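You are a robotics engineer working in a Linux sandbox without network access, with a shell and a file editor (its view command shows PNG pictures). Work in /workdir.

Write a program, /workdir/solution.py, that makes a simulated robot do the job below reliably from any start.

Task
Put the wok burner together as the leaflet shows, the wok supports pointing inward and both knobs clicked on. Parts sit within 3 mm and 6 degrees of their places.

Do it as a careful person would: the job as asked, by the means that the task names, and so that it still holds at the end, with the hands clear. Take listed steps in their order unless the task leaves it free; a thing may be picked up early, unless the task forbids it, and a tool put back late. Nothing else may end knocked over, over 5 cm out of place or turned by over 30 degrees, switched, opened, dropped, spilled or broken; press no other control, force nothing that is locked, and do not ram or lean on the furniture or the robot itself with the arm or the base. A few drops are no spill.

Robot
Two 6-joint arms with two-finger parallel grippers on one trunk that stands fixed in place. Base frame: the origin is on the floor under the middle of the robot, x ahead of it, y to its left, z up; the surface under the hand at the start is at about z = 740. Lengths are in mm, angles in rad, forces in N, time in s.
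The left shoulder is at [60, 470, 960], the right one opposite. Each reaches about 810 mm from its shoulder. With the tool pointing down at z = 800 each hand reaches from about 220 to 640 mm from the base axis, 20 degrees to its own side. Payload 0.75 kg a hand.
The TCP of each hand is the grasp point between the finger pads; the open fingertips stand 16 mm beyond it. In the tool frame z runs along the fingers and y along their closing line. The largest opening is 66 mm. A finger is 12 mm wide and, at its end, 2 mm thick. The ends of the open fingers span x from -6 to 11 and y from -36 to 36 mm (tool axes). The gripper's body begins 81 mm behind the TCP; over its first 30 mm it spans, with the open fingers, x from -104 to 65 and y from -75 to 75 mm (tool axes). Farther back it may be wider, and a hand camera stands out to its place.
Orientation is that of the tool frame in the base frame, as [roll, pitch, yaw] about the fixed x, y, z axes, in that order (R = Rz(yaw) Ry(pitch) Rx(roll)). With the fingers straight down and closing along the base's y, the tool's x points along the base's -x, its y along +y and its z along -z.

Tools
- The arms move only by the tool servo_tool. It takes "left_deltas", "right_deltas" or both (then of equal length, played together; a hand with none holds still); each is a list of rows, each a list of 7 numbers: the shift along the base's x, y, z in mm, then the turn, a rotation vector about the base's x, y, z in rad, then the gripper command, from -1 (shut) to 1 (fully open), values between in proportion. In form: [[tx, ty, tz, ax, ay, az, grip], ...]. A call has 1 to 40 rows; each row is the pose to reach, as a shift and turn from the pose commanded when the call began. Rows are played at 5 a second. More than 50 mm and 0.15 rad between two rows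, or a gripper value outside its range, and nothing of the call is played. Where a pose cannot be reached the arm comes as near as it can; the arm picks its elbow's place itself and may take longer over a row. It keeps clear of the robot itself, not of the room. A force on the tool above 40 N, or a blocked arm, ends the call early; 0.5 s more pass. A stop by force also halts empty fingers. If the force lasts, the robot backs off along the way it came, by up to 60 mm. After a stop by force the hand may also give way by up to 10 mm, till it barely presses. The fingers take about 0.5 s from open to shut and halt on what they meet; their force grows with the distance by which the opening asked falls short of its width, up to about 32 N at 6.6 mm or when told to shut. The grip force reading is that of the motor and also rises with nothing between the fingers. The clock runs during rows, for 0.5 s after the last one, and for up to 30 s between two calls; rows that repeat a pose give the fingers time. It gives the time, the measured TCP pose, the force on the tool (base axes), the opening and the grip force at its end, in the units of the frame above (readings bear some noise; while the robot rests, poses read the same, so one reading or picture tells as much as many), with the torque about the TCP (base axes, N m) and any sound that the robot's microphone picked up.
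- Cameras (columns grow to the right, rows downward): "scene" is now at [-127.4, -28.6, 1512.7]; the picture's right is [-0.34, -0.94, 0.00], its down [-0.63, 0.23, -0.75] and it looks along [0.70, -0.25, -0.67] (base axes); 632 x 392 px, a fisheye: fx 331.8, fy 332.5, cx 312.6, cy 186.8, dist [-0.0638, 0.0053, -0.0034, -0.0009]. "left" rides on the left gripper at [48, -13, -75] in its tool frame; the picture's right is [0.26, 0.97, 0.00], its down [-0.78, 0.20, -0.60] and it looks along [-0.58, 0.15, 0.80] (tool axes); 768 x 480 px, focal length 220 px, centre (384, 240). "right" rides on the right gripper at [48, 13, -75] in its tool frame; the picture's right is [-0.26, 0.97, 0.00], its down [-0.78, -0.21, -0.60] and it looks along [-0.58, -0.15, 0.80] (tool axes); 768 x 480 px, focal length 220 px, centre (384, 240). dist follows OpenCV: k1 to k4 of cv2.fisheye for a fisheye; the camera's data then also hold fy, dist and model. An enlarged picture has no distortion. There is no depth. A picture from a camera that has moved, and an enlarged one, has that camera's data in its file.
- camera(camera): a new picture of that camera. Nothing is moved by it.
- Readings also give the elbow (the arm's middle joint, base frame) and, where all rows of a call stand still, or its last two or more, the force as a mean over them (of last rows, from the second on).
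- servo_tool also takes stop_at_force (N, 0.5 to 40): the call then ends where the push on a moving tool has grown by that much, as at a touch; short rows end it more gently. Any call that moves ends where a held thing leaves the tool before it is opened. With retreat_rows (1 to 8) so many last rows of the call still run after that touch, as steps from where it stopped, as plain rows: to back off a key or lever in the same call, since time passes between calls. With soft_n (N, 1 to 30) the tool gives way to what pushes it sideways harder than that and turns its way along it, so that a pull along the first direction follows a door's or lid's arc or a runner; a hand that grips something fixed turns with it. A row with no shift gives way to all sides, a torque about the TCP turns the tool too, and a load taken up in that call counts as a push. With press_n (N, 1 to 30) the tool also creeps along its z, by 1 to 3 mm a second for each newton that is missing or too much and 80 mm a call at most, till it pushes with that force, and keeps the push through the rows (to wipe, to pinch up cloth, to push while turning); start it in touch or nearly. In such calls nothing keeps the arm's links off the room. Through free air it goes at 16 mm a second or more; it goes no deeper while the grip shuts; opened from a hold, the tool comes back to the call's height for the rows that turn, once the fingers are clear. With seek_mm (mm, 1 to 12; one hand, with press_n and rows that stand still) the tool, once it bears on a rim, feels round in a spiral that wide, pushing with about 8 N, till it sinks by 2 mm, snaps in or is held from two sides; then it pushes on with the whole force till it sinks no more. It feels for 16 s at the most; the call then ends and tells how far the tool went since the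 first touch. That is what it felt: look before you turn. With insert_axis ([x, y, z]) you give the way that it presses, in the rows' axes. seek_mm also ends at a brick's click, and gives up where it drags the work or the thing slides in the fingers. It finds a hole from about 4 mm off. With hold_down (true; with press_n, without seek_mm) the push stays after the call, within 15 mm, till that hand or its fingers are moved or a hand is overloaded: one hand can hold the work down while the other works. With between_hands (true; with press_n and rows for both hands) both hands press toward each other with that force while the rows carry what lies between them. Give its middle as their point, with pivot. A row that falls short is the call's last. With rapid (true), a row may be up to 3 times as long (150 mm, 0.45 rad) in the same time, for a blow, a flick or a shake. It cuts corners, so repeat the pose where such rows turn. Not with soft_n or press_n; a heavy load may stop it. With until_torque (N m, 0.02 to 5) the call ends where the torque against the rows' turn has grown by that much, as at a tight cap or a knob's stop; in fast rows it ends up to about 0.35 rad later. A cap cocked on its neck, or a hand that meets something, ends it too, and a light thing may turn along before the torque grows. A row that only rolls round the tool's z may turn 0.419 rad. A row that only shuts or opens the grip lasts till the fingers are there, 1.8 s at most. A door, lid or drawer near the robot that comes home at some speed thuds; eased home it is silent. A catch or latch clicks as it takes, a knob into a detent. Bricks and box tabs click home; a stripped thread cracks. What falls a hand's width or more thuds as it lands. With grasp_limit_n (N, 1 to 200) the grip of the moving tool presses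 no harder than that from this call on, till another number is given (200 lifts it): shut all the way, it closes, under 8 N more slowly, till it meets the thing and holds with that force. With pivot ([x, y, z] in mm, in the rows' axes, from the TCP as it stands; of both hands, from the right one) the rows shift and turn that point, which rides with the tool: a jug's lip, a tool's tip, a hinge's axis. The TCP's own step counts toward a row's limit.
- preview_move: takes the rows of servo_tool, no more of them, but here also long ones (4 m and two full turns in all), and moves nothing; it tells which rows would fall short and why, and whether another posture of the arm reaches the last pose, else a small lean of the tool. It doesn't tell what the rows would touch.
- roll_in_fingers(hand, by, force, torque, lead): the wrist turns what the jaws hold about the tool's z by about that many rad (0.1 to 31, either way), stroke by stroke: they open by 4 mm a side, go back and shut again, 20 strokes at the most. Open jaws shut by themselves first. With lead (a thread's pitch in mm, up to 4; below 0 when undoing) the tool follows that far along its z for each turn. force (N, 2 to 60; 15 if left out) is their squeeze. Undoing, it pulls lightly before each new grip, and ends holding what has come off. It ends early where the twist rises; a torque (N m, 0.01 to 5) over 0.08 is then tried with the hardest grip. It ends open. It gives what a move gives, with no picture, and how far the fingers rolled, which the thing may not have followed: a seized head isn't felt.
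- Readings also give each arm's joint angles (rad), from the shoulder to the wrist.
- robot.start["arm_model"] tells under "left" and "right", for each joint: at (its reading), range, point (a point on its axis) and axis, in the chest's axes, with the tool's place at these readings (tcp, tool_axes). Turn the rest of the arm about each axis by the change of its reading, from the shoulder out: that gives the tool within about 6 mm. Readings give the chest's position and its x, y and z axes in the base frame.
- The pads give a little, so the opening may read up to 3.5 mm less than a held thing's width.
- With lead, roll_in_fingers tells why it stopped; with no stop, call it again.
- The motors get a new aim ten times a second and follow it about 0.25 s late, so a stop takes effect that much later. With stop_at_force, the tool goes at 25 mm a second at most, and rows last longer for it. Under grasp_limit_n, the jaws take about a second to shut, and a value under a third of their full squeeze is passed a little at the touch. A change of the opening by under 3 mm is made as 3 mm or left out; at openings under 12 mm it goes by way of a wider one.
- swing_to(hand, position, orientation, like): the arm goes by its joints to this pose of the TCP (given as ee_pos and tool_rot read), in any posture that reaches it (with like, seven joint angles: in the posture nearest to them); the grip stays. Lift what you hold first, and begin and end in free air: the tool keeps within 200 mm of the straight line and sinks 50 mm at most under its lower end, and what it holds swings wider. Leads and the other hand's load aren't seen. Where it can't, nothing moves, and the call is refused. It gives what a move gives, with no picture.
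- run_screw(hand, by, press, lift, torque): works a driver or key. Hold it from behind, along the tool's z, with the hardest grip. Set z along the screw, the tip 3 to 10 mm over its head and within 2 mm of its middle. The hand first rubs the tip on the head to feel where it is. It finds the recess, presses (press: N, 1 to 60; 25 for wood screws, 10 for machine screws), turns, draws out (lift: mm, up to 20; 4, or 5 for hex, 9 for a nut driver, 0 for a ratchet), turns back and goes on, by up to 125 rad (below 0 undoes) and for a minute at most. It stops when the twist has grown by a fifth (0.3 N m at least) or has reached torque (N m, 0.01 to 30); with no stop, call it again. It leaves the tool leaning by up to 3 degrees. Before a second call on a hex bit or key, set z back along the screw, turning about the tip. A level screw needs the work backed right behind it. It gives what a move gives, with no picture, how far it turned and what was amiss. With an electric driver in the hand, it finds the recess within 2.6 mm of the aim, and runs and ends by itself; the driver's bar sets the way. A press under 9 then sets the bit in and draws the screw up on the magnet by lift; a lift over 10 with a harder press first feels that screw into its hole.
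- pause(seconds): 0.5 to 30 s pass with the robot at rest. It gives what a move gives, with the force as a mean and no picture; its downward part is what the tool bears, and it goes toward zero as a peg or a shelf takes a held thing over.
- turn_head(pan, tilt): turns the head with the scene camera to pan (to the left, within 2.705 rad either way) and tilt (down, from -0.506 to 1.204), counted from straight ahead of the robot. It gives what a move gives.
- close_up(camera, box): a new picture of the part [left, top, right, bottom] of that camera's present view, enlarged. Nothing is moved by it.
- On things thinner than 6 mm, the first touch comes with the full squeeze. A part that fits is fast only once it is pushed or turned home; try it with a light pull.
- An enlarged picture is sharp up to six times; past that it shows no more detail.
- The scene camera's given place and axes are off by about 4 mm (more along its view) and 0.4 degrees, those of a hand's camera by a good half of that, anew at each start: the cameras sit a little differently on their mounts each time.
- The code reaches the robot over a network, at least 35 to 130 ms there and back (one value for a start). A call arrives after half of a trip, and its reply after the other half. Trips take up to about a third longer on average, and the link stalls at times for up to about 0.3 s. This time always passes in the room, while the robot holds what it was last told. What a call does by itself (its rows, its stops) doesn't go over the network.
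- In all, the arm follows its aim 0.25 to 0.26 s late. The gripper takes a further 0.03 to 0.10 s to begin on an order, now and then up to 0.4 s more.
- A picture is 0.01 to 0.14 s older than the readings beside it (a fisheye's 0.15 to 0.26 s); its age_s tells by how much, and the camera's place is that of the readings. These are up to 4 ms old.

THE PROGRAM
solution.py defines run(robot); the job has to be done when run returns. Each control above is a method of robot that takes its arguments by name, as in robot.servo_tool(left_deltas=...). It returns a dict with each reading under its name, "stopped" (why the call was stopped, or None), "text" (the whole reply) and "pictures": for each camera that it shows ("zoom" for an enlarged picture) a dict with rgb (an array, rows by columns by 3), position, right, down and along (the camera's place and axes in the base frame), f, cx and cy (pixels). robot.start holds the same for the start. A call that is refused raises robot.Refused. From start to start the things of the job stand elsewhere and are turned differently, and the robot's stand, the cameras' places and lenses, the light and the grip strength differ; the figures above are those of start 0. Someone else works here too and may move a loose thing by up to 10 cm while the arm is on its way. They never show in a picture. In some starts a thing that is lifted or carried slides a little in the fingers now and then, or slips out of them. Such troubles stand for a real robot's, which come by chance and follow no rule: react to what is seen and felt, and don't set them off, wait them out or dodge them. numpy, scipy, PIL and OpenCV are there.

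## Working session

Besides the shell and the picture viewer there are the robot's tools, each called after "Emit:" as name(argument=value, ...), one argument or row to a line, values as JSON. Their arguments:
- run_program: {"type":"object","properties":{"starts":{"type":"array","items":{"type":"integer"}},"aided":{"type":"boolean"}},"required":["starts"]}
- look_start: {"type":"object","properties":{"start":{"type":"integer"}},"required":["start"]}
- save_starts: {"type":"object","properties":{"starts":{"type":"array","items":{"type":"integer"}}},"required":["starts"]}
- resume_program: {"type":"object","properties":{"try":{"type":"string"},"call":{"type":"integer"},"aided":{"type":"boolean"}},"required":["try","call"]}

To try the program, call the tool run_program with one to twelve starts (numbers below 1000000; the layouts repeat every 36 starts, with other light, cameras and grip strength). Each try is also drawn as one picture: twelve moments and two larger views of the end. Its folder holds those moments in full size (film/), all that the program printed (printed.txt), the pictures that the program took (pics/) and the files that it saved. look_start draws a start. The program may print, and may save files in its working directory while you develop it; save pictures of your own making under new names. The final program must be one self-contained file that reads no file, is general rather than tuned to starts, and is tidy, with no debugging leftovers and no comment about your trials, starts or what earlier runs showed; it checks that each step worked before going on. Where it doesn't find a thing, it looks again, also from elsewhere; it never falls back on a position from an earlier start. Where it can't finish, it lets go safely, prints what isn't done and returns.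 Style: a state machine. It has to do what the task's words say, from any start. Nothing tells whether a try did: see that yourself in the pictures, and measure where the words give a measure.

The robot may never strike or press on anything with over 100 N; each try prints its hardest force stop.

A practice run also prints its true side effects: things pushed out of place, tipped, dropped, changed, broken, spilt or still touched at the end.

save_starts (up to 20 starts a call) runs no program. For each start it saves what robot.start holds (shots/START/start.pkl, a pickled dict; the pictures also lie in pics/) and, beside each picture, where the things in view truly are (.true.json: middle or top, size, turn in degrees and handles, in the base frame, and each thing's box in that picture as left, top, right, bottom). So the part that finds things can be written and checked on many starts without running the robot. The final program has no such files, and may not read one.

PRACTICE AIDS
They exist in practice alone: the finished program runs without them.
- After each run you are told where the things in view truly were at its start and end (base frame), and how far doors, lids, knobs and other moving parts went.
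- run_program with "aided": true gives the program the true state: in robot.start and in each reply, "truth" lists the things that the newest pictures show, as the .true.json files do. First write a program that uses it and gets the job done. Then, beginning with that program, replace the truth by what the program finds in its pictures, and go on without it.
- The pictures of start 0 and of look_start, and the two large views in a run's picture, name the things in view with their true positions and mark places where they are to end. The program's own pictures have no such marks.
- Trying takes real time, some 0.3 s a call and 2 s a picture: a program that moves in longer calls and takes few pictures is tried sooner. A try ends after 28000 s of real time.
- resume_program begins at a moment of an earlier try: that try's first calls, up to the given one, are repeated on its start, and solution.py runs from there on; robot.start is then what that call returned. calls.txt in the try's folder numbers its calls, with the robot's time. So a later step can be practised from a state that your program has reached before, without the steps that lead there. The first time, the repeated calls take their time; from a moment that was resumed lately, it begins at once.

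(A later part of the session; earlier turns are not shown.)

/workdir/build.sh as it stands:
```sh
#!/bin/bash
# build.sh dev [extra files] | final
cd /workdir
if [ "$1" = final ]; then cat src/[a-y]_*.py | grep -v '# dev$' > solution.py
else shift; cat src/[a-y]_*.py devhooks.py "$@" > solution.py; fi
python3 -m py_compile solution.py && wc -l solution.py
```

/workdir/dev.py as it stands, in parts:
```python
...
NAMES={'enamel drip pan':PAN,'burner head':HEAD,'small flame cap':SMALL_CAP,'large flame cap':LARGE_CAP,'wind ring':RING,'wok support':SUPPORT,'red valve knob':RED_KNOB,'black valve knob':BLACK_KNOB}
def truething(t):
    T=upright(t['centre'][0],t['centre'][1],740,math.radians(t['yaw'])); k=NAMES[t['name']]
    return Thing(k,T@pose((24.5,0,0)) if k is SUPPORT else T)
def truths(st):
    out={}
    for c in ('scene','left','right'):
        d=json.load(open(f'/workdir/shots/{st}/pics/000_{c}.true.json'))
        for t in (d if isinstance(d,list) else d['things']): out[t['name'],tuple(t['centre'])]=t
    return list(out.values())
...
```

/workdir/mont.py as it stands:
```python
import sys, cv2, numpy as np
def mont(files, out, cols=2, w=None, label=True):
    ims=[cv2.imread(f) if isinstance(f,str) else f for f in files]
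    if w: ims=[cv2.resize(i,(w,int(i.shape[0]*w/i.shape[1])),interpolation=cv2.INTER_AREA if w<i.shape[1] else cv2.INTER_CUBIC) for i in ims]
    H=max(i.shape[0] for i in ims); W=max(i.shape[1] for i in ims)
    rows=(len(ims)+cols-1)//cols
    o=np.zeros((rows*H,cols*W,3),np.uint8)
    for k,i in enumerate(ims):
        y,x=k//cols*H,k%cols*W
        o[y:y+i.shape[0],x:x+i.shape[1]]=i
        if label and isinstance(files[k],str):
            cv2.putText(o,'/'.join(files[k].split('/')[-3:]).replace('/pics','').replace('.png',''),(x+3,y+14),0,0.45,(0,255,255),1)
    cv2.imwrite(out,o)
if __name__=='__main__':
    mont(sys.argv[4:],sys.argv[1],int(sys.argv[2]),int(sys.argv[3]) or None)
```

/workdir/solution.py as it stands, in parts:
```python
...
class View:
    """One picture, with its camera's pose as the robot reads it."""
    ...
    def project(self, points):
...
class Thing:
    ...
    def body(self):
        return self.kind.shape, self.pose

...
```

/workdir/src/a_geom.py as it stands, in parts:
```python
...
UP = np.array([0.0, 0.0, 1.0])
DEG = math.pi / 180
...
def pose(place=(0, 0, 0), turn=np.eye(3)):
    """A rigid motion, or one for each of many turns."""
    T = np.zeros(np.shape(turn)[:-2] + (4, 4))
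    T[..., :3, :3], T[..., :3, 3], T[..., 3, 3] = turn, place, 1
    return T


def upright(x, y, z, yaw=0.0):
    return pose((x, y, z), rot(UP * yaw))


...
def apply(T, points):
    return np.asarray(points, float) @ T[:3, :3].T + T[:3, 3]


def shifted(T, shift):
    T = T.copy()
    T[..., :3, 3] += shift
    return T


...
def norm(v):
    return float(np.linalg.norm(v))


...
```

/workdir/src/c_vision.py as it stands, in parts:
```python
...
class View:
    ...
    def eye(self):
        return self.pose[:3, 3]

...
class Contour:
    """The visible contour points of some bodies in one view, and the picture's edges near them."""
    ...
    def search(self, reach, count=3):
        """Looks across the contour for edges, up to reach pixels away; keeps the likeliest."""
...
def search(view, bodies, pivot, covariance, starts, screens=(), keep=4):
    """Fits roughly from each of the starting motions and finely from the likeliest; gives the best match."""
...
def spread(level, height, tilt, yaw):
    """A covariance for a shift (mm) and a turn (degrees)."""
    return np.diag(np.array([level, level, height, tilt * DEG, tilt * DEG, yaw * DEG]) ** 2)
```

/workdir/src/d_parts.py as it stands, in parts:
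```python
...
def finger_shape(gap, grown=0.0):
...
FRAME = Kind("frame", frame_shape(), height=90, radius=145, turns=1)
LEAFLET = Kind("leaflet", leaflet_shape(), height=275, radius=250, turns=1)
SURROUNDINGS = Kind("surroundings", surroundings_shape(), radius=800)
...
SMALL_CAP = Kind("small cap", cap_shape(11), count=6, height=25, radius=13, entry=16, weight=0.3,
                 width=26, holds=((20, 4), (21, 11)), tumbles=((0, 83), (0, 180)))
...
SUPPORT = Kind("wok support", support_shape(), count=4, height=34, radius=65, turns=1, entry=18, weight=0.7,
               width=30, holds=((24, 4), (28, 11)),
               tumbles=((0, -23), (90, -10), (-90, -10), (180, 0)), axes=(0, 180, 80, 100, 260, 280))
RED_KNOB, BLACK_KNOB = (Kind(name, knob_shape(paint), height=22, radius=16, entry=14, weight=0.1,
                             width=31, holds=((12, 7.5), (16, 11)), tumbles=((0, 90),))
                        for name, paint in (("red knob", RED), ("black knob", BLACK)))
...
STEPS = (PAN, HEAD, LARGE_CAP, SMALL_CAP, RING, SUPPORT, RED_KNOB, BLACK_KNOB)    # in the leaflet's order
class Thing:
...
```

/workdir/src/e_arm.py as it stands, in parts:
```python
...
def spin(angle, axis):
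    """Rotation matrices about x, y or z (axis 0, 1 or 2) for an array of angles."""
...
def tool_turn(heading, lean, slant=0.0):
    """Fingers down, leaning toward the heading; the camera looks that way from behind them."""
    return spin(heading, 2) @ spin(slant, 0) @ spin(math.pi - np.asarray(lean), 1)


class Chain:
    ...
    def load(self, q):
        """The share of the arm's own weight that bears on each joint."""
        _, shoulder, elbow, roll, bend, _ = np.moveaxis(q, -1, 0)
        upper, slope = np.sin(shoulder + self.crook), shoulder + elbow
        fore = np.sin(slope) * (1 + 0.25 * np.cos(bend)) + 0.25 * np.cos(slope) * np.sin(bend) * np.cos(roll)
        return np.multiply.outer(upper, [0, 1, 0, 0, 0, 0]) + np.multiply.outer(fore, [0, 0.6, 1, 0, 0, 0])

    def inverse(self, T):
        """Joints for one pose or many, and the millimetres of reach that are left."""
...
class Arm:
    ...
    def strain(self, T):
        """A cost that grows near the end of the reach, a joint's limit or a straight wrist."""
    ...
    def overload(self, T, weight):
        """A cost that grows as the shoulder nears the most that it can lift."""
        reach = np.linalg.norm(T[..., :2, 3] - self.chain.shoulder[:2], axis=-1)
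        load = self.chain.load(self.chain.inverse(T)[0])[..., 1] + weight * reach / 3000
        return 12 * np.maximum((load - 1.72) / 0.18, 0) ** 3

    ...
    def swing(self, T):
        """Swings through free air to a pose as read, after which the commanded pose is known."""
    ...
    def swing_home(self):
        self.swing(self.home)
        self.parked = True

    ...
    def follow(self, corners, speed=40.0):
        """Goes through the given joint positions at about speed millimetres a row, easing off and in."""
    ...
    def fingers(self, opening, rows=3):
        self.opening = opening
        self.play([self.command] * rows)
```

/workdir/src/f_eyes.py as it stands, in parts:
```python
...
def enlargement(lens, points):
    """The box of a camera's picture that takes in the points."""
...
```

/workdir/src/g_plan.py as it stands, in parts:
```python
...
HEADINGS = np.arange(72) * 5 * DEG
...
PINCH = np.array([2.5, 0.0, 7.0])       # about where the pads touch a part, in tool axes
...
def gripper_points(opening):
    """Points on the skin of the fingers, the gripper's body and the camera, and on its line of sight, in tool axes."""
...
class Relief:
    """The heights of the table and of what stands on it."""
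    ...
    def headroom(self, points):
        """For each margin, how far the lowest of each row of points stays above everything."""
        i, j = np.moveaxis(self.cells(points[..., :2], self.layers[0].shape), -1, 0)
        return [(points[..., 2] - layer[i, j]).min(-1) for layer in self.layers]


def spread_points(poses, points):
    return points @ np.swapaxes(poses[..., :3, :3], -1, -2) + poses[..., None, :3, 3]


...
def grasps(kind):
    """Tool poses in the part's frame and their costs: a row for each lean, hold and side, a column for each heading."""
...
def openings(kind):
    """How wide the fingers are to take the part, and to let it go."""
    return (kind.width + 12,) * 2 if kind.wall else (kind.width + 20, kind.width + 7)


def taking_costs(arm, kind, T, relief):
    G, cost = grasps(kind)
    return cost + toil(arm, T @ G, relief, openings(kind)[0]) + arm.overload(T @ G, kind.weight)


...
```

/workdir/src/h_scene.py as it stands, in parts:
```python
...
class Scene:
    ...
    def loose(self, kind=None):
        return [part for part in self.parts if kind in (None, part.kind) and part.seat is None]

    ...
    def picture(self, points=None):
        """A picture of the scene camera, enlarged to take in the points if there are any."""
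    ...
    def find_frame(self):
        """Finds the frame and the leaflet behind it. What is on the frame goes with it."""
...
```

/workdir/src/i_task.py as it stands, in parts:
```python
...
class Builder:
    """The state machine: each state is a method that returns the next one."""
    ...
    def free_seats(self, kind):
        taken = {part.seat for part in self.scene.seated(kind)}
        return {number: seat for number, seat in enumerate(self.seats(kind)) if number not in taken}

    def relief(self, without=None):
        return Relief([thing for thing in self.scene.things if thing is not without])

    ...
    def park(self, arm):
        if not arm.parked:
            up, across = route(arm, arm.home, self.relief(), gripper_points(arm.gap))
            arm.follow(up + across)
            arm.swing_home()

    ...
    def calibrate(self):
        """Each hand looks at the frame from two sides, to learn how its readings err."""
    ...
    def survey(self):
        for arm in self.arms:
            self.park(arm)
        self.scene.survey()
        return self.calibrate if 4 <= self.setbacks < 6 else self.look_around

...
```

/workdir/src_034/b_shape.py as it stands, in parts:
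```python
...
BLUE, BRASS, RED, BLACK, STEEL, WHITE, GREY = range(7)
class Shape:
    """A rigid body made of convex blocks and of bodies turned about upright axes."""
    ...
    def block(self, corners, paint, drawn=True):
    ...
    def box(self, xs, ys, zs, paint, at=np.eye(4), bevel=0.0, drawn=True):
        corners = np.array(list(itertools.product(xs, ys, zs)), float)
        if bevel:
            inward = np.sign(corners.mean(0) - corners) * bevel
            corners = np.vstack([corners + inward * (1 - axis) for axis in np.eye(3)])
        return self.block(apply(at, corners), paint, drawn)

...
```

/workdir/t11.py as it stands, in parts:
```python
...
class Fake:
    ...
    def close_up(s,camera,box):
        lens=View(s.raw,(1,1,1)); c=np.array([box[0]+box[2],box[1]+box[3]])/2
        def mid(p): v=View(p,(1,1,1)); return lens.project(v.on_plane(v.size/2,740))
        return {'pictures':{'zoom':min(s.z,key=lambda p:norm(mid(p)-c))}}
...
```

```bash
cd /workdir && cat > t40.py <<'E'
from dev import *
FR={23:(456,-145),27:(556,-145),28:(456,5),30:(506,-95)}
class R: pass
def setup(st,upto):
    r=R(); r.start=pickle.load(open(f'shots/{st}/start.pkl','rb')); b=Builder(r); S=b.scene
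    S.parts=[truething(t) for t in truths(st) if t['name'] in NAMES]; F=upright(*FR[st],740)
    S.frame,S.leaflet,S.room=Thing(FRAME,F),Thing(LEAFLET,F@upright(260,0,0)),Thing(SURROUNDINGS,F)
    return b,S
def seatall(b,S,upto,keep):
    for kind in STEPS:
        for p in S.loose(kind):
            if p is keep: continue
            n,T=next(iter(b.free_seats(kind).items())); p.pose,p.seat=T,n
        if kind is upto: break
if __name__=='__main__':
  for st,kind,xy in ((28,SMALL_CAP,(603,-59)),(30,SMALL_CAP,(656,-137)),(23,RED_KNOB,(614,-11)),(27,SUPPORT,(722,313))):
    for early in (0,1):
        b,S=setup(st,kind); p=min(S.loose(kind),key=lambda p:norm(p.pose[:2,3]-xy))
        if not early: seatall(b,S,kind,p)
        rel=b.relief(p); G,own=grasps(kind)
        for arm in b.arms:
            P=p.pose@G; st0=arm.strain(P); st1=arm.strain(shifted(P,UP*50)); ov=arm.overload(P,kind.weight)
            pts=gripper_points(openings(kind)[0]); body=pts[:,2]<-60
            f=np.array(rel.headroom(spread_points(P,pts[~body]))); bd=np.array(rel.headroom(spread_points(P,pts[body])))
            ok=np.isfinite(st0+st1+own)
            tk=taking_costs(arm,kind,p.pose,rel)
            print(st,'early' if early else 'late',arm.side,'reachable',ok.sum(),'best',tk.min())
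            if ok.any() and not early:
                m=np.where(ok,np.minimum(f[0],bd[1]),-999); idx=np.argsort(-m.ravel())[:6]
                for i in idx:
                    r,c=np.unravel_index(i,m.shape); q,sp=arm.chain.inverse(P[r,c])
                    print('    hold',r//17,'lean',-20+5*(r%17),'head',c*5,'fing',f[:,r,c],'body',bd[:,r,c],'strain %.1f %.1f ov %.1f'%(st0[r,c],st1[r,c],ov[r,c]),'q',q,'spare %.0f'%sp)
E
python3 t40.py; python3 - <<'E'
import pickle
s=pickle.load(open('/workdir/shots/28/start.pkl','rb')); print(s['arm_model']['right'])
E
```

```text
28 late left reachable 0 best inf
28 late right reachable 172 best inf
    hold 1 lean 30 head 320 fing [ -6.43 -25.13 -25.48] body [  1.87 -16.83 -16.83] strain 1.9 1.5 ov 0.0 q [ 0.71  1.14  0.73 -0.27  0.81  0.53] spare 21
    hold 1 lean 30 head 315 fing [ -6.78 -25.48 -35.  ] body [  0.33 -16.83 -16.83] strain 3.5 2.1 ov 0.0 q [ 0.72  1.16  0.67 -0.32  0.86  0.65] spare 17
    hold 1 lean 30 head 335 fing [ -6.43 -25.13 -35.  ] body [  0.33 -16.83 -16.83] strain 0.8 0.8 ov 0.0 q [ 0.66  1.1   0.8  -0.06  0.72  0.12] spare 27
    hold 1 lean 30 head 340 fing [-16.3 -35.  -35. ] body [-16.83 -16.83 -16.83] strain 0.7 0.8 ov 0.0 q [ 0.65  1.1   0.8   0.01  0.71 -0.03] spare 28
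    hold 1 lean 35 head 335 fing [-20.12 -30.35 -39.76] body [ -4.99  -6.79 -22.93] strain 0.3 0.0 ov 0.0 q [ 0.66  1.05  0.95 -0.1   0.54  0.16] spare 43
    hold 1 lean 35 head 315 fing [-20.3  -30.75 -39.76] body [ -4.99  -4.99 -22.93] strain 0.6 0.6 ov 0.0 q [ 0.73  1.1   0.83 -0.44  0.7   0.77] spare 31
28 early left reachable 0 best inf
28 early right reachable 172 best inf
30 late left reachable 0 best inf
30 late right reachable 162 best inf
    hold 1 lean 30 head 85 fing [-15.45 -25.48 -35.  ] body [-22.47 -22.47 -26.98] strain 2.3 1.7 ov 0.0 q [ 0.56  1.15  0.71 -0.25  0.81  0.5 ] spare 20
    hold 1 lean 30 head 90 fing [ -6.78 -16.3  -25.48] body [-21.08 -22.47 -26.82] strain 1.4 1.3 ov 0.0 q [ 0.55  1.13  0.75 -0.19  0.77  0.38] spare 23
    hold 1 lean 30 head 80 fing [-15.54 -25.48 -35.  ] body [-22.18 -22.47 -22.47] strain 4.0 2.2 ov 0.0 q [ 0.58  1.17  0.66 -0.31  0.86  0.62] spare 16
    hold 1 lean 35 head 100 fing [-12.05 -12.05 -30.75] body [-22.93 -22.93 -33.25] strain 0.3 0.0 ov 0.0 q [ 0.52  1.05  0.94 -0.07  0.54  0.12] spare 41
    hold 1 lean 35 head 125 fing [-11.2  -12.05 -30.75] body [-22.93 -22.93 -33.25] strain 0.6 0.6 ov 0.0 q [ 0.43  1.1   0.84  0.41  0.68 -0.71] spare 31
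    hold 1 lean 35 head 105 fing [ 12.89 -11.29 -20.3 ] body [-13.61 -22.93 -33.25] strain 0.3 0.0 ov 0.0 q [ 0.5   1.05  0.94  0.04  0.54 -0.07] spare 41
30 early left reachable 0 best inf
30 early right reachable 162 best inf
23 late left reachable 0 best inf
23 late right reachable 32 best inf
    hold 1 lean 45 head 345 fing [-62.13 -62.13 -62.13] body [-69.35 -69.35 -69.35] strain 3.1 1.0 ov 0.0 q [ 0.73  1.16  0.81 -0.37  0.42  0.49] spare 29
    hold 1 lean 45 head 350 fing [-62.13 -62.13 -62.13] body [-69.35 -69.35 -69.35] strain 2.8 1.1 ov 0.0 q [ 0.71  1.15  0.84 -0.2   0.38  0.25] spare 31
    hold 1 lean 45 head 355 fing [-61.61 -62.63 -62.63] body [-69.35 -69.35 -69.35] strain 2.8 1.1 ov 0.0 q [ 0.69  1.15  0.84  0.02  0.37 -0.02] spare 31
    hold 1 lean 45 head 340 fing [-61.33 -62.25 -69.06] body [-69.35 -69.35 -69.35] strain 4.1 1.0 ov 0.0 q [ 0.76  1.18  0.78 -0.5   0.48  0.69] spare 25
    hold 1 lean 45 head 0 fing [-62.63 -69.61 -70.41] body [-69.35 -69.35 -69.35] strain 2.8 1.1 ov 0.0 q [ 0.67  1.15  0.83  0.22  0.38 -0.29] spare 30
    hold 1 lean 45 head 5 fing [-62.63 -70.41 -70.41] body [-69.26 -69.35 -69.35] strain 3.2 1.0 ov 0.0 q [ 0.65  1.16  0.81  0.4   0.43 -0.53] spare 28
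23 early left reachable 0 best inf
23 early right reachable 32 best inf
27 late left reachable 0 best inf
27 late right reachable 0 best inf
27 early left reachable 0 best inf
27 early right reachable 0 best inf
{'at': [0.91787, 0.35168, 0.0, 1.27531, 0.00035, 1.52786, 0.91647], 'range': [[-3.05433, 3.05433], [-1.81514, 1.22173], [0.0, 0.0], [0.03491, 3.10669], [-3.05433, 3.05433], [-1.8326, 2.19911], [-3.05433, 3.05433]], 'point': [[60.0, -470.0, -48.0], [60.0, -470.0, 0.0], [60.0, -470.0, 0.0], [156.7, -343.5, 261.1], [278.1, -184.9, 249.9], [338.7, -105.6, 244.3], [337.9, -106.7, 139.6]], 'axis': [[0.0, 0.0, 1.0], [-0.7943, 0.6076, 0.0], [0.0, 0.0, 0.0], [-0.7943, 0.6076, 0.0], [0.6066, 0.793, -0.0561], [-0.7943, 0.6076, 0.0003], [-0.0082, -0.0103, -0.9999]], 'slides': [False, False, False, False, False, False, False], 'tcp': [337.2, -107.7, 44.6], 'tool_axes': [[-1.0, -0.0005, 0.0074], [-0.0005, 0.9999, -0.0103], [-0.0074, -0.0103, -0.9999]]}
```

```bash
cd /workdir && cat > t41.py <<'E'
from t40 import *
def gset(height,pad,slants,leans):
    G=[];lab=[]
    for s in slants:
        for l in leans:
            g=np.tile(np.eye(4),(72,1,1)); g[:,:3,:3]=tool_turn(HEADINGS,l*DEG,s*DEG); g[:,:3,3]=UP*height-g[:,:3,:3]@[PINCH[0],0,pad]
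            G.append(g); lab+= [(s,l,h*5) for h in range(72)]
    return np.concatenate(G),np.array(lab)
for st,kind,xy,hold in ((28,SMALL_CAP,(603,-59),(21,12)),(30,SMALL_CAP,(656,-137),(21,12)),(23,RED_KNOB,(614,-11),(17,12))):
  for early in (0,1):
    b,S=setup(st,kind); p=min(S.loose(kind),key=lambda p:norm(p.pose[:2,3]-xy))
    if not early: seatall(b,S,kind,p)
    rel=Relief([t for t in S.things if t is not p],margins=(0,2,4,6,10))
    G,lab=gset(*hold,np.arange(-30,31,5),np.arange(0,66,2.5)); P=upright(*p.pose[:3,3])@G
    pts=gripper_points(kind.width+12); body=pts[:,2]<-60
    for arm in b.arms:
      q,sp=arm.chain.inverse(P)
      for lee,mb in ((0.035,0.25),(0.02,0.15),(0.01,0.1)):
        ok=(sp>3)&(q[:,1]<1.2217-lee)&(q[:,4]>mb)&(abs(q[:,3])<1.9)
        if not ok.any(): continue
        f=np.array(rel.headroom(spread_points(P[ok],pts[~body]))); bd=np.array(rel.headroom(spread_points(P[ok],pts[body])))
        m=np.minimum(f[1],bd[2]); s=''
        for mx in (0,10,15,20,30):
            mm=np.where(abs(lab[ok][:,0])<=mx,m,-999); i=mm.argmax(); s+=' | %s %.0f b%.2f s%.3f'%(lab[ok][i].astype(int),mm[i],q[ok][i,4],1.2217-q[ok][i,1])
        print(st,'early' if early else 'late ',arm.side[0],lee,mb,s)
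E
python3 t41.py; grep -h "allow" runs/0*/printed.txt | head -3; python3 - <<'E'
import pickle
s=pickle.load(open('/workdir/shots/28/start.pkl','rb')); print(s['text'][:3000])
E
```

```text
28 late  r 0.035 0.25  | [ 0 27 20] -13 b0.88 s0.053 | [10 25 30] -8 b0.88 s0.053 | [15 22 20] -5 b0.89 s0.048 | [20 20 15] -3 b0.90 s0.043 | [30 12  0] 6 b0.85 s0.062
28 late  r 0.02 0.15  | [ 0 25 30] -10 b0.93 s0.028 | [10 25 30] -8 b0.88 s0.053 | [15 22 20] -5 b0.89 s0.048 | [20 20 15] -3 b0.90 s0.043 | [-30   0 160] 7 b0.95 s0.020
28 late  r 0.01 0.1  | [ 0 25 25] -10 b0.96 s0.015 | [10 25 30] -8 b0.88 s0.053 | [15 22 20] -5 b0.89 s0.048 | [20 20 15] -3 b0.90 s0.043 | [-30   0 160] 7 b0.95 s0.020
28 early r 0.035 0.25  | [ 0 27 20] -13 b0.88 s0.053 | [10 25 30] -8 b0.88 s0.053 | [15 22 20] -5 b0.89 s0.048 | [20 20 15] -3 b0.90 s0.043 | [30 12  0] 6 b0.85 s0.062
28 early r 0.02 0.15  | [ 0 25 30] -10 b0.93 s0.028 | [10 25 30] -8 b0.88 s0.053 | [15 22 20] -5 b0.89 s0.048 | [20 20 15] -3 b0.90 s0.043 | [-30   0 160] 7 b0.95 s0.020
28 early r 0.01 0.1  | [ 0 25 25] -10 b0.96 s0.015 | [10 25 30] -8 b0.88 s0.053 | [15 22 20] -5 b0.89 s0.048 | [20 20 15] -3 b0.90 s0.043 | [-30   0 160] 7 b0.95 s0.020
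30 late  r 0.035 0.25  | [ 0 27 20] -13 b0.84 s0.066 | [10 27 25] -7 b0.81 s0.080 | [10 27 25] -7 b0.81 s0.080 | [10 27 25] -7 b0.81 s0.080 | [ 25   2 300] -6 b0.92 s0.037
30 late  r 0.02 0.15  | [ 0 27 20] -13 b0.84 s0.066 | [10 27 25] -7 b0.81 s0.080 | [10 27 25] -7 b0.81 s0.080 | [10 27 25] -7 b0.81 s0.080 | [ 25   2 300] -6 b0.92 s0.037
30 late  r 0.01 0.1  | [ 0 27 20] -13 b0.84 s0.066 | [10 27 25] -7 b0.81 s0.080 | [10 27 25] -7 b0.81 s0.080 | [10 27 25] -7 b0.81 s0.080 | [ 25   2 300] -6 b0.92 s0.037
30 early r 0.035 0.25  | [  0  45 350] 6 b0.79 s0.067 | [ 10  45 340] 9 b0.78 s0.071 | [ 10  45 340] 9 b0.78 s0.071 | [ 10  45 340] 9 b0.78 s0.071 | [ 10  45 340] 9 b0.78 s0.071
30 early r 0.02 0.15  | [  0  45 350] 6 b0.79 s0.067 | [ 10  45 340] 9 b0.78 s0.071 | [ 10  45 340] 9 b0.78 s0.071 | [ 10  45 340] 9 b0.78 s0.071 | [ 10  45 340] 9 b0.78 s0.071
30 early r 0.01 0.1  | [  0  47 345] 7 b0.88 s0.017 | [  5  47 340] 11 b0.89 s0.013 | [  5  47 340] 11 b0.89 s0.013 | [  5  47 340] 11 b0.89 s0.013 | [  5  47 340] 11 b0.89 s0.013
23 late  l 0.035 0.25  | [  0  50 315] 9 b0.28 s0.039 | [  0  50 315] 9 b0.28 s0.039 | [  0  50 315] 9 b0.28 s0.039 | [  0  50 315] 9 b0.28 s0.039 | [  0  50 315] 9 b0.28 s0.039
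23 late  l 0.02 0.15  | [  0  47 315] 9 b0.37 s0.022 | [  0  47 315] 9 b0.37 s0.022 | [  0  47 315] 9 b0.37 s0.022 | [  0  47 315] 9 b0.37 s0.022 | [  0  47 315] 9 b0.37 s0.022
23 late  l 0.01 0.1  | [  0  47 310] 9 b0.41 s0.010 | [  0  47 310] 9 b0.41 s0.010 | [  0  47 310] 9 b0.41 s0.010 | [  0  47 310] 9 b0.41 s0.010 | [  0  47 310] 9 b0.41 s0.010
23 late  r 0.035 0.25  | [ 0 42 30] -64 b0.50 s0.046 | [10 40 30] -60 b0.51 s0.043 | [10 40 30] -60 b0.51 s0.043 | [10 40 30] -60 b0.51 s0.043 | [25 37 25] -59 b0.50 s0.042
23 late  r 0.02 0.15  | [ 0 40 35] -60 b0.56 s0.028 | [ 0 40 35] -60 b0.56 s0.028 | [ 0 40 35] -60 b0.56 s0.028 | [20 42 40] -59 b0.55 s0.022 | [25 37 25] -59 b0.50 s0.042
23 late  r 0.01 0.1  | [ 0 40 30] -60 b0.59 s0.016 | [ 5 40 45] -58 b0.59 s0.013 | [15 37 30] -57 b0.59 s0.017 | [15 37 30] -57 b0.59 s0.017 | [25 35 25] -55 b0.59 s0.010
23 early l 0.035 0.25  | [  0  50 315] -25 b0.28 s0.039 | [ 10  50 305] -24 b0.27 s0.041 | [ 15  47 305] -23 b0.30 s0.038 | [-20  47 340] -22 b0.26 s0.044 | [-20  47 340] -22 b0.26 s0.044
23 early l 0.02 0.15  | [  0  47 315] -21 b0.37 s0.022 | [ 10  47 305] -20 b0.35 s0.027 | [ 10  47 305] -20 b0.35 s0.027 | [ 10  47 305] -20 b0.35 s0.027 | [-30  40 345] -14 b0.34 s0.028
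23 early l 0.01 0.1  | [  0  47 310] -20 b0.41 s0.010 | [ 10  52 295] -19 b0.38 s0.014 | [ 15  45 305] -17 b0.38 s0.020 | [ 15  45 305] -17 b0.38 s0.020 | [-30  37 350] -6 b0.39 s0.017
23 early r 0.035 0.25  | [ 0 42 30] -36 b0.50 s0.046 | [10 40 25] -33 b0.51 s0.043 | [15 42 35] -33 b0.45 s0.059 | [20 40 30] -29 b0.48 s0.049 | [30 37 25] -26 b0.50 s0.040
23 early r 0.02 0.15  | [ 0 40 40] -33 b0.55 s0.031 | [ 5 40 40] -31 b0.56 s0.028 | [15 40 35] -29 b0.54 s0.032 | [20 40 30] -29 b0.48 s0.049 | [30 37 25] -26 b0.50 s0.040
23 early r 0.01 0.1  | [ 0 40 40] -33 b0.55 s0.031 | [10 40 40] -30 b0.57 s0.020 | [15 40 35] -29 b0.54 s0.032 | [20 37 30] -26 b0.57 s0.018 | [20 37 30] -26 b0.57 s0.018
dict_keys(['stopped', 'text', 't', 'left_ee_pos', 'left_tool_rot', 'left_force', 'left_torque', 'left_finger_gap', 'left_finger_force', 'left_joint angles', 'left_elbow', 'right_ee_pos', 'right_tool_rot', 'right_force', 'right_torque', 'right_finger_gap', 'right_finger_force', 'right_joint angles', 'right_elbow', "left joints allow a turn about the tool's z of", "right joints allow a turn about the tool's z of", 'chest position', 'chest axes', 'head pan, tilt', 'truth', 'pictures'])
left joints allow a turn about the tool's z of: [3.491, -2.618]
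right joints allow a turn about the tool's z of: [2.618, -3.316]
t: 0.0
left_ee_pos: [318.8, 154.5, 1056.5]
left_tool_rot: [3.131, -0.007, 3.14]
left_force: [0.1, 1.1, -0.1]
left_torque: [0.03, 0.0, 0.02]
left_finger_gap: 65.9
left_finger_force: 0.1
left_joint angles: [0.883, 0.175, 0.0, 1.36, 0.0, 1.621, 0.881]
left_elbow: [130.0, 383.8, 1245.0]
right_ee_pos: [337.2, -107.6, 1004.6]
right_tool_rot: [-3.131, -0.007, -3.142]
right_force: [0.1, -0.1, 0.0]
right_torque: [-0.02, -0.03, 0.0]
right_finger_gap: 65.9
right_finger_force: 0.1
right_joint angles: [0.918, 0.351, 0.0, 1.276, 0.0, 1.527, 0.916]
right_elbow: [157.0, -343.9, 1221.0]
chest position: [-0.0, 0.0, 960.0]
chest axes: [[1.0, -0.0002, 0.0], [0.0002, 1.0, 0.0], [0.0, 0.0, 1.0]]
head pan, tilt: [-0.323, 1.201]
```

```bash
cd /workdir && cat > x_body.py <<'E'

def run(robot):
    b = Builder(robot); L, Rr = b.arms
    for arm in b.arms: arm.swing_home()
    robot.turn_head(pan=-0.1, tilt=0.88); b.scene.find_frame(); b.scene.survey(); b.calibrate()
    for arm in b.arms: b.park(arm)
    out = []
    robot.turn_head(pan=0, tilt=0.6)
    b.scene.picture()
    for arm, other, sgn in ((Rr, L, -1), (L, Rr, 1)):
        arm.opening = 38
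        for heading, lean, roll in ((-0.6*sgn, 30, 0), (-1.3*sgn, 60, 0), (-1.57*sgn, 88, 0), (-1.57*sgn, 88, -0.8*sgn), (-1.57*sgn, 88, -1.57*sgn), (-1.57*sgn, 88, -2.3*sgn), (-1.57*sgn, 88, 0.8*sgn), (-1.57*sgn, 88, 1.57*sgn), (-1.57*sgn, 88, 2.3*sgn)):
            T = pose((250, -60*sgn, 1180), tool_turn(heading, lean * DEG) @ spin(roll, 2))
            try:
                arm.swing(T); arm.fingers(38); robot.pause(seconds=0.6)
            except Exception as e:
                print('refused', e); continue
            pic = robot.close_up(camera='scene', box=enlargement(b.scene.lens, apply(arm.tool, list(itertools.product((-90, 90), (-80, 80), (-150, 20))))))['pictures']['zoom']
            out.append((arm.side, arm.tool, arm.gap, pic))
        arm.swing_home()
    pickle.dump(out, open('body.pkl', 'wb'))
    for arm, w in ((L, 0.3), (Rr, -0.3)):
        for q1 in (1.10, 1.17, 1.19, 1.20, 1.21, 1.218):
            q = np.array([w * -1, q1, 0.6, 0, 0.3, 0])
            try:
                arm.follow([q], 20)
            except Exception as e: print('exc', e)
            print(arm.side, q1, np.round(arm.joints * 1000), np.round(arm.command * 1000), arm.read[:3, 3], arm.force)
        for bend in (0.2, 0.15, 0.1, 0.2, 0.3):
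            for roll in (0, 0.3):
                q = np.array([w * -1, 1.18, 0.62, roll, bend, -roll])
                try:
                    arm.follow([q], 10)
                except Exception as e: print('exc', e)
                print(arm.side, 'bend', bend, roll, np.round(arm.joints * 1000), np.round(arm.command * 1000), np.round(arm.last[arm.side + '_joint angles'], 3).tolist())
        arm.follow([np.array([w * -1, 0.7, 0.8, 0, 0.8, 0])]); arm.swing_home()
E
./build.sh dev x_body.py
```

```text
2309 solution.py
```

Emit:
run_program(
  starts=[28],
  aided=true,
)

```text
start 28: the program ran to its end; ended at 201 s after 129 calls; force stops 0; side effects: none; picture: runs/038_start28/film.png
truly, at the start (base frame, mm): enamel drip pan middle [555.0, -203.0, 749.0], turned -88.0 degrees; burner head middle [347.0, 246.0, 767.0], turned 124.0 degrees; small flame cap middle [353.0, -290.0, 752.0], turned 79.0 degrees; small flame cap middle [286.0, 10.0, 752.0], turned -22.0 degrees; small flame cap middle [287.0, 59.0, 752.0], turned 167.0 degrees; small flame cap middle [603.0, -59.0, 752.0], turned 58.0 degrees; small flame cap middle [521.0, -494.0, 752.0], turned 12.0 degrees; small flame cap middle [335.0, -189.0, 752.0], turned -105.0 degrees; large flame cap middle [370.0, -406.0, 752.0], turned -113.0 degrees; wind ring middle [541.0, 235.0, 770.0], turned -87.0 degrees; wok support middle [390.0, -209.0, 757.0], turned -76.0 degrees; wok support middle [549.0, -374.0, 757.0], turned -72.0 degrees; wok support middle [703.0, 328.0, 757.0], turned -164.0 degrees; wok support middle [562.0, 487.0, 757.0], turned -139.0 degrees; red valve knob middle [549.0, 409.0, 751.0], turned 178.0 degrees; black valve knob middle [405.0,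 400.0, 751.0], turned -113.0 degrees
truly, at the end (base frame, mm): enamel drip pan middle [555.0, -203.0, 749.0], turned -88.0 degrees; burner head middle [347.0, 246.0, 767.0], turned 124.0 degrees; small flame cap middle [353.0, -290.0, 752.0], turned 79.0 degrees; small flame cap middle [286.0, 10.0, 752.0], turned -22.0 degrees; small flame cap middle [287.0, 59.0, 752.0], turned 167.0 degrees; small flame cap middle [603.0, -59.0, 752.0], turned 58.0 degrees; small flame cap middle [521.0, -494.0, 752.0], turned 12.0 degrees; small flame cap middle [335.0, -189.0, 752.0], turned -105.0 degrees; large flame cap middle [370.0, -406.0, 752.0], turned -113.0 degrees; wind ring middle [541.0, 235.0, 770.0], turned -87.0 degrees; wok support middle [390.0, -209.0, 757.0], turned -76.0 degrees; wok support middle [549.0, -374.0, 757.0], turned -72.0 degrees; wok support middle [703.0, 328.0, 757.0], turned -164.0 degrees; wok support middle [562.0, 487.0, 757.0], turned -139.0 degrees; red valve knob middle [549.0, 409.0, 751.0], turned 178.0 degrees; black valve knob middle [405.0, 400.0, 751.0], turned -113.0 degrees
98, 1.178, 0.0, 0.621, -0.302, 0.206, 0.304]
left bend 0.3 0 [-301. 1188.  605.   10.  312.   -8.] [-303. 1172.  604.   -2.  304.    3.] [0.3, 1.189, 0.0, 0.604, -0.003, 0.314, 0.002]
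left bend 0.3 0.3 [-298. 1178.  620.  309.  299. -314.] [-297. 1122.  620.  302.  296. -303.] [0.298, 1.18, 0.0, 0.616, -0.3, 0.302, 0.304]
right 1.1 [ 301. 1104.  595.   -6.  303.    4.] [ 303. 1092.  583.   -2.  296.    3.] [ 798.9 -240.6  920.3] [-29.2  -8.6   2.5]
right 1.17 [ 296. 1166.  614.   25.  292.  -26.] [ 297. 1162.  600.    2.  296.   -3.] [ 793.9 -244.3  865.2] [2.1 2.  4.9]
right 1.19 [ 302. 1190.  599.   -6.  300.    6.] [ 303. 1182.  583.   -2.  304.    3.] [ 792.5 -242.4  852.5] [-21.1  -8.8   3.8]
right 1.2 [ 299. 1200.  605.    7.  302.   -9.] [ 297. 1192.  600.    2.  304.   -3.] [ 790.6 -244.2  841.8] [0.9 1.4 4.5]
right 1.21 [ 299. 1216.  594.    1.  300.   -3.] [ 303. 1202.  583.   -2.  296.    3.] [ 790.9 -244.5  835.2] [-28.8  -9.7   5.2]
right 1.218 [ 300. 1225.  593.   -4.  301.    2.] [ 303. 1210.  600.   -2.  296.    3.] [ 789.8 -244.7  828.5] [7.7 2.1 3.1]
right bend 0.2 0 [ 301. 1178.  627.   30.  204.  -33.] [ 303. 1122.  620.    2.  196.   -3.] [0.302, 1.178, 0.0, 0.627, 0.017, 0.204, -0.021]
right bend 0.2 0.3 [ 300. 1182.  612.  256.  202. -255.] [ 297. 1172.  603.  302.  196. -303.] [0.3, 1.183, 0.0, 0.611, 0.262, 0.202, -0.262]
right bend 0.15 0 [ 299. 1181.  619.    2.  157.    2.] [ 297. 1122.  620.   -2.  146.    3.] [0.298, 1.182, 0.0, 0.62, 0.007, 0.155, -0.003]
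right bend 0.15 0.3 [ 301. 1177.  623.  260.  153. -265.] [ 303. 1122.  620.  302.  146. -303.] [0.3, 1.176, 0.0, 0.625, 0.262, 0.154, -0.267]
right bend 0.1 0 [ 300. 1189.  600.  -20.  112.   18.] [ 297. 1172.  603.   -2.   96.    3.] [0.3, 1.189, 0.0, 0.6, -0.003, 0.112, 0.002]
right bend 0.1 0.3 [ 299. 1180.  624.  264.  102. -265.] [ 297. 1122.  620.  302.   96. -303.] [0.3, 1.182, 0.0, 0.62, 0.255, 0.105, -0.257]
right bend 0.2 0 [ 302. 1178.  615.    7.  201.  -11.] [ 303. 1122.  604.   -2.  205.    3.] [0.302, 1.178, 0.0, 0.616, 0.014, 0.201, -0.017]
right bend 0.2 0.3 [ 299. 1181.  634.  329.  195. -329.] [ 297. 1171.  620.  302.  196. -303.] [0.3, 1.182, 0.0, 0.634, 0.319, 0.197, -0.319]
right bend 0.3 0 [ 299. 1178.  620.   17.  301.  -17.] [ 303. 1122.  603.   -2.  304.    3.] [0.298, 1.176, 0.0, 0.623, 0.017, 0.3, -0.019]
right bend 0.3 0.3 [ 302. 1180.  614.  279.  303. -280.] [ 303. 1172.  603.  302.  296. -303.] [0.302, 1.18, 0.0, 0.614, 0.279, 0.304, -0.281]
```

```bash
cd /workdir && cp final_035.py solution.py; head -8 runs/038_start28/printed.txt; cat > t42.py <<'E'
from dev import *
out=pickle.load(open('runs/038_start28/body.pkl','rb')); fs=[]
for i,(side,T,gap,pic) in enumerate(out):
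    v=View(pic,(1,1,1)); im=(255*(pic['rgb'][:,:,::-1]/255.)**0.55).astype(np.uint8); im=cv2.resize(im,None,fx=1.3,fy=1.3,interpolation=cv2.INTER_CUBIC)
    P=gripper_points(gap); 
    for p,q in zip(P,v.project(apply(T,P))):
        cv2.circle(im,tuple(int(x*1.3) for x in q),1,(0,255,0) if p[2]>-60 or abs(p[0])<33 and p[2]>-70 else (0,0,255) if p[0]>30 and p[2]>-130 else (255,255,0),-1)
    f=f'v/body{i:02d}_{side}.png'; cv2.imwrite(f,im); fs.append(f)
print(len(fs),im.shape)
E
python3 t42.py; python3 mont.py v/m.png 3 620 v/body*_right.png
```

```text
refused it found no way there; nothing moved
refused it found no way there; nothing moved
left 1.1 [-296. 1097.  592.  -13.  302.    8.] [-303. 1092.  583.    2.  296.   -3.] [800.5 243.2 926.8] [-28.3   9.7   3.2]
left 1.17 [-302. 1161.  584.   12.  295.  -19.] [-303. 1162.  600.    2.  296.   -3.] [797.9 241.2 882.3] [ 3.1 -1.2  7.4]
left 1.19 [-299. 1180.  596.   -1.  298.   -4.] [-297. 1182.  600.   -2.  304.    3.] [794.6 243.3 861.4] [ 6.  -3.2  7.3]
left 1.2 [-301. 1184.  614.    8.  297.   -6.] [-303. 1192.  600.    2.  304.    3.] [791.4 243.6 850.6] [ 9.5 -1.8  5.7]
left 1.21 [-299. 1200.  598.  -15.  306.   10.] [-297. 1202.  583.   -2.  304.    3.] [791.3 243.7 843.9] [-32.2   9.    7.4]
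left 1.218 [-300. 1209.  603.   -8.  292.    0.] [-303. 1210.  600.    2.  296.   -3.] [790.7 243.5 836.8] [10.2 -2.2  5.2]
16 (822, 822, 3)
```

View /workdir/v/m.png

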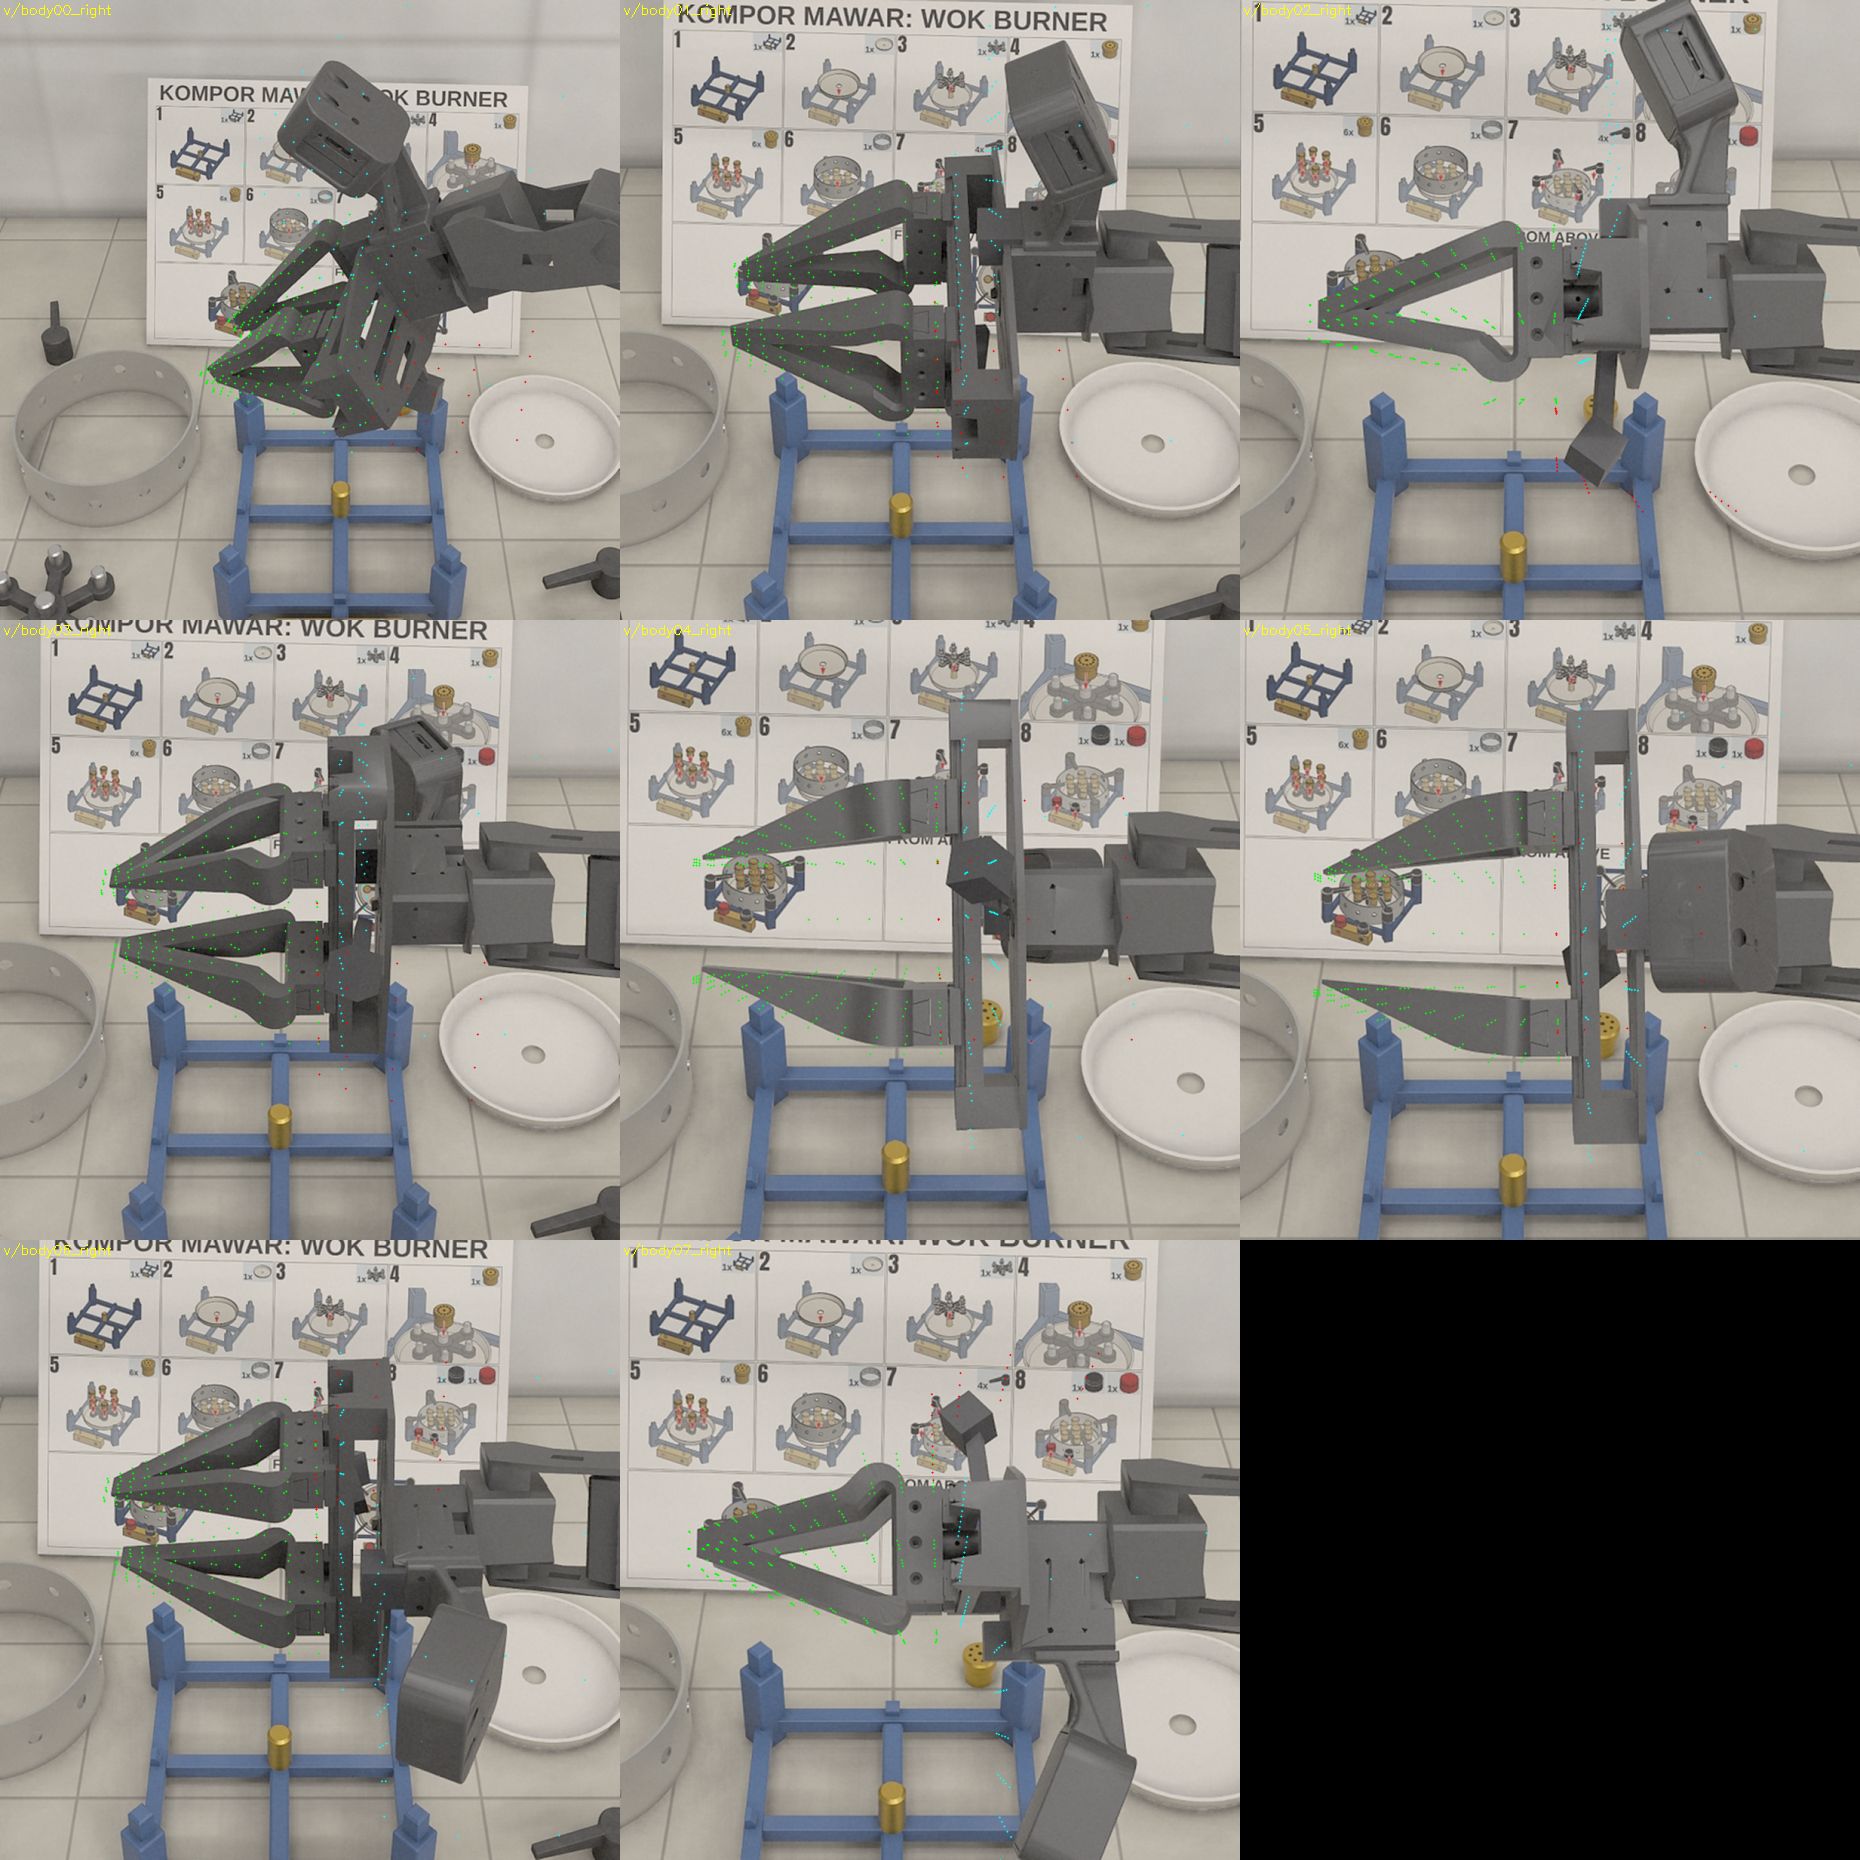

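```bash
cd /workdir && cat > t42.py <<'E'
from dev import *
out=pickle.load(open('runs/038_start28/body.pkl','rb')); fs=[]
def body(side):
    s=1 if side=='right' else -1
    axes=np.array([[-0.26*s,0.97,0],[-0.78,-0.21*s,-0.6],[-0.58,-0.15*s,0.8]]).T
    b=Shape(2.0).box((-8,8),(-8,8),(-16,0),BLACK,pose((48,13*s,-75),axes))
    b.box((-19,19),(-75,75),(-104,-81),BLACK)
    b.block([(x,y*k,z) for k in (-1,1) for z in (-104,-107) for x,y in ((-19,75),(19,75),(31,25))],BLACK)
    b.block([(x,y*s+dy,z+dz) for x,y,z in ((15,3,-90),(50,14,-84)) for dy in (-3.5,3.5) for dz in (-3.5,3.5)],BLACK)
    return b
for i,(side,T,gap,pic) in enumerate(out):
    v=View(pic,(150,150,150)); k=2
    im=(255*(pic['rgb'][:,:,::-1]/255.)**0.55).astype(np.uint8); im=cv2.resize(im,None,fx=k,fy=k,interpolation=cv2.INTER_CUBIC)
    F=finger_shape(gap); piv=apply(T,(0,0,-40))
    m=search(v,[(F,T)],piv,spread(3,3,1.5,1.5),[pose(v.pose[:3,:2]@a) for a in itertools.product((-4,0,4),repeat=2)])
    T2=m.motion@T; print(side,m.quality,(T2-T)[:3,3])
    c=Contour(v,[(F,T2),(body(side),T2)],(),True)
    for q in c.pixels: cv2.circle(im,tuple(int((x+.5)*k) for x in q),1,(0,255,0),-1)
    q=(v.project(apply(T2,(15,0,-70)))*k).astype(int); q=np.clip(q,400,im.shape[0]-400); im=im[q[1]-400:q[1]+400,q[0]-400:q[0]+400]
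    f=f'v/body{i:02d}_{side}.png'; cv2.imwrite(f,im); fs.append(f)
E
python3 t42.py; python3 mont.py v/m.png 3 660 v/body0[2457]_right.png v/body1[0235]_left.png v/body00_right.png
```

```text
right 0.7414446228067932 [ 4.4  -1.26 -0.09]
right 0.5379689560152182 [3.29 0.52 0.35]
right 0.8571570977684095 [ 3.4  -3.6   0.32]
right 0.5068835527078944 [ 4.49  1.82 -0.27]
right 0.5452090716942879 [ 0.6  -0.36  2.77]
right 0.5185728621877842 [ 0.64 -1.99  2.96]
right 0.490145717582119 [ 2.82 -1.9   0.51]
right 0.7914058501990722 [ 3.59 -2.65 -0.73]
left 0.8086243094475009 [ 4.2  -1.2  -2.97]
left 0.563581497011408 [-0.88 -1.63 -2.12]
left 0.8627073200387579 [ 1.51  0.72 -3.83]
left 0.5094013248358811 [-0.77 -1.74 -2.51]
left 0.5231944033996437 [-1.87 -0.46 -1.19]
left 0.45369926943736155 [ 0.83 -2.52 -4.22]
left 0.5209800908671816 [-0.9  -1.17 -2.71]
left 0.8067775576433447 [-0.26  0.38 -4.58]
```

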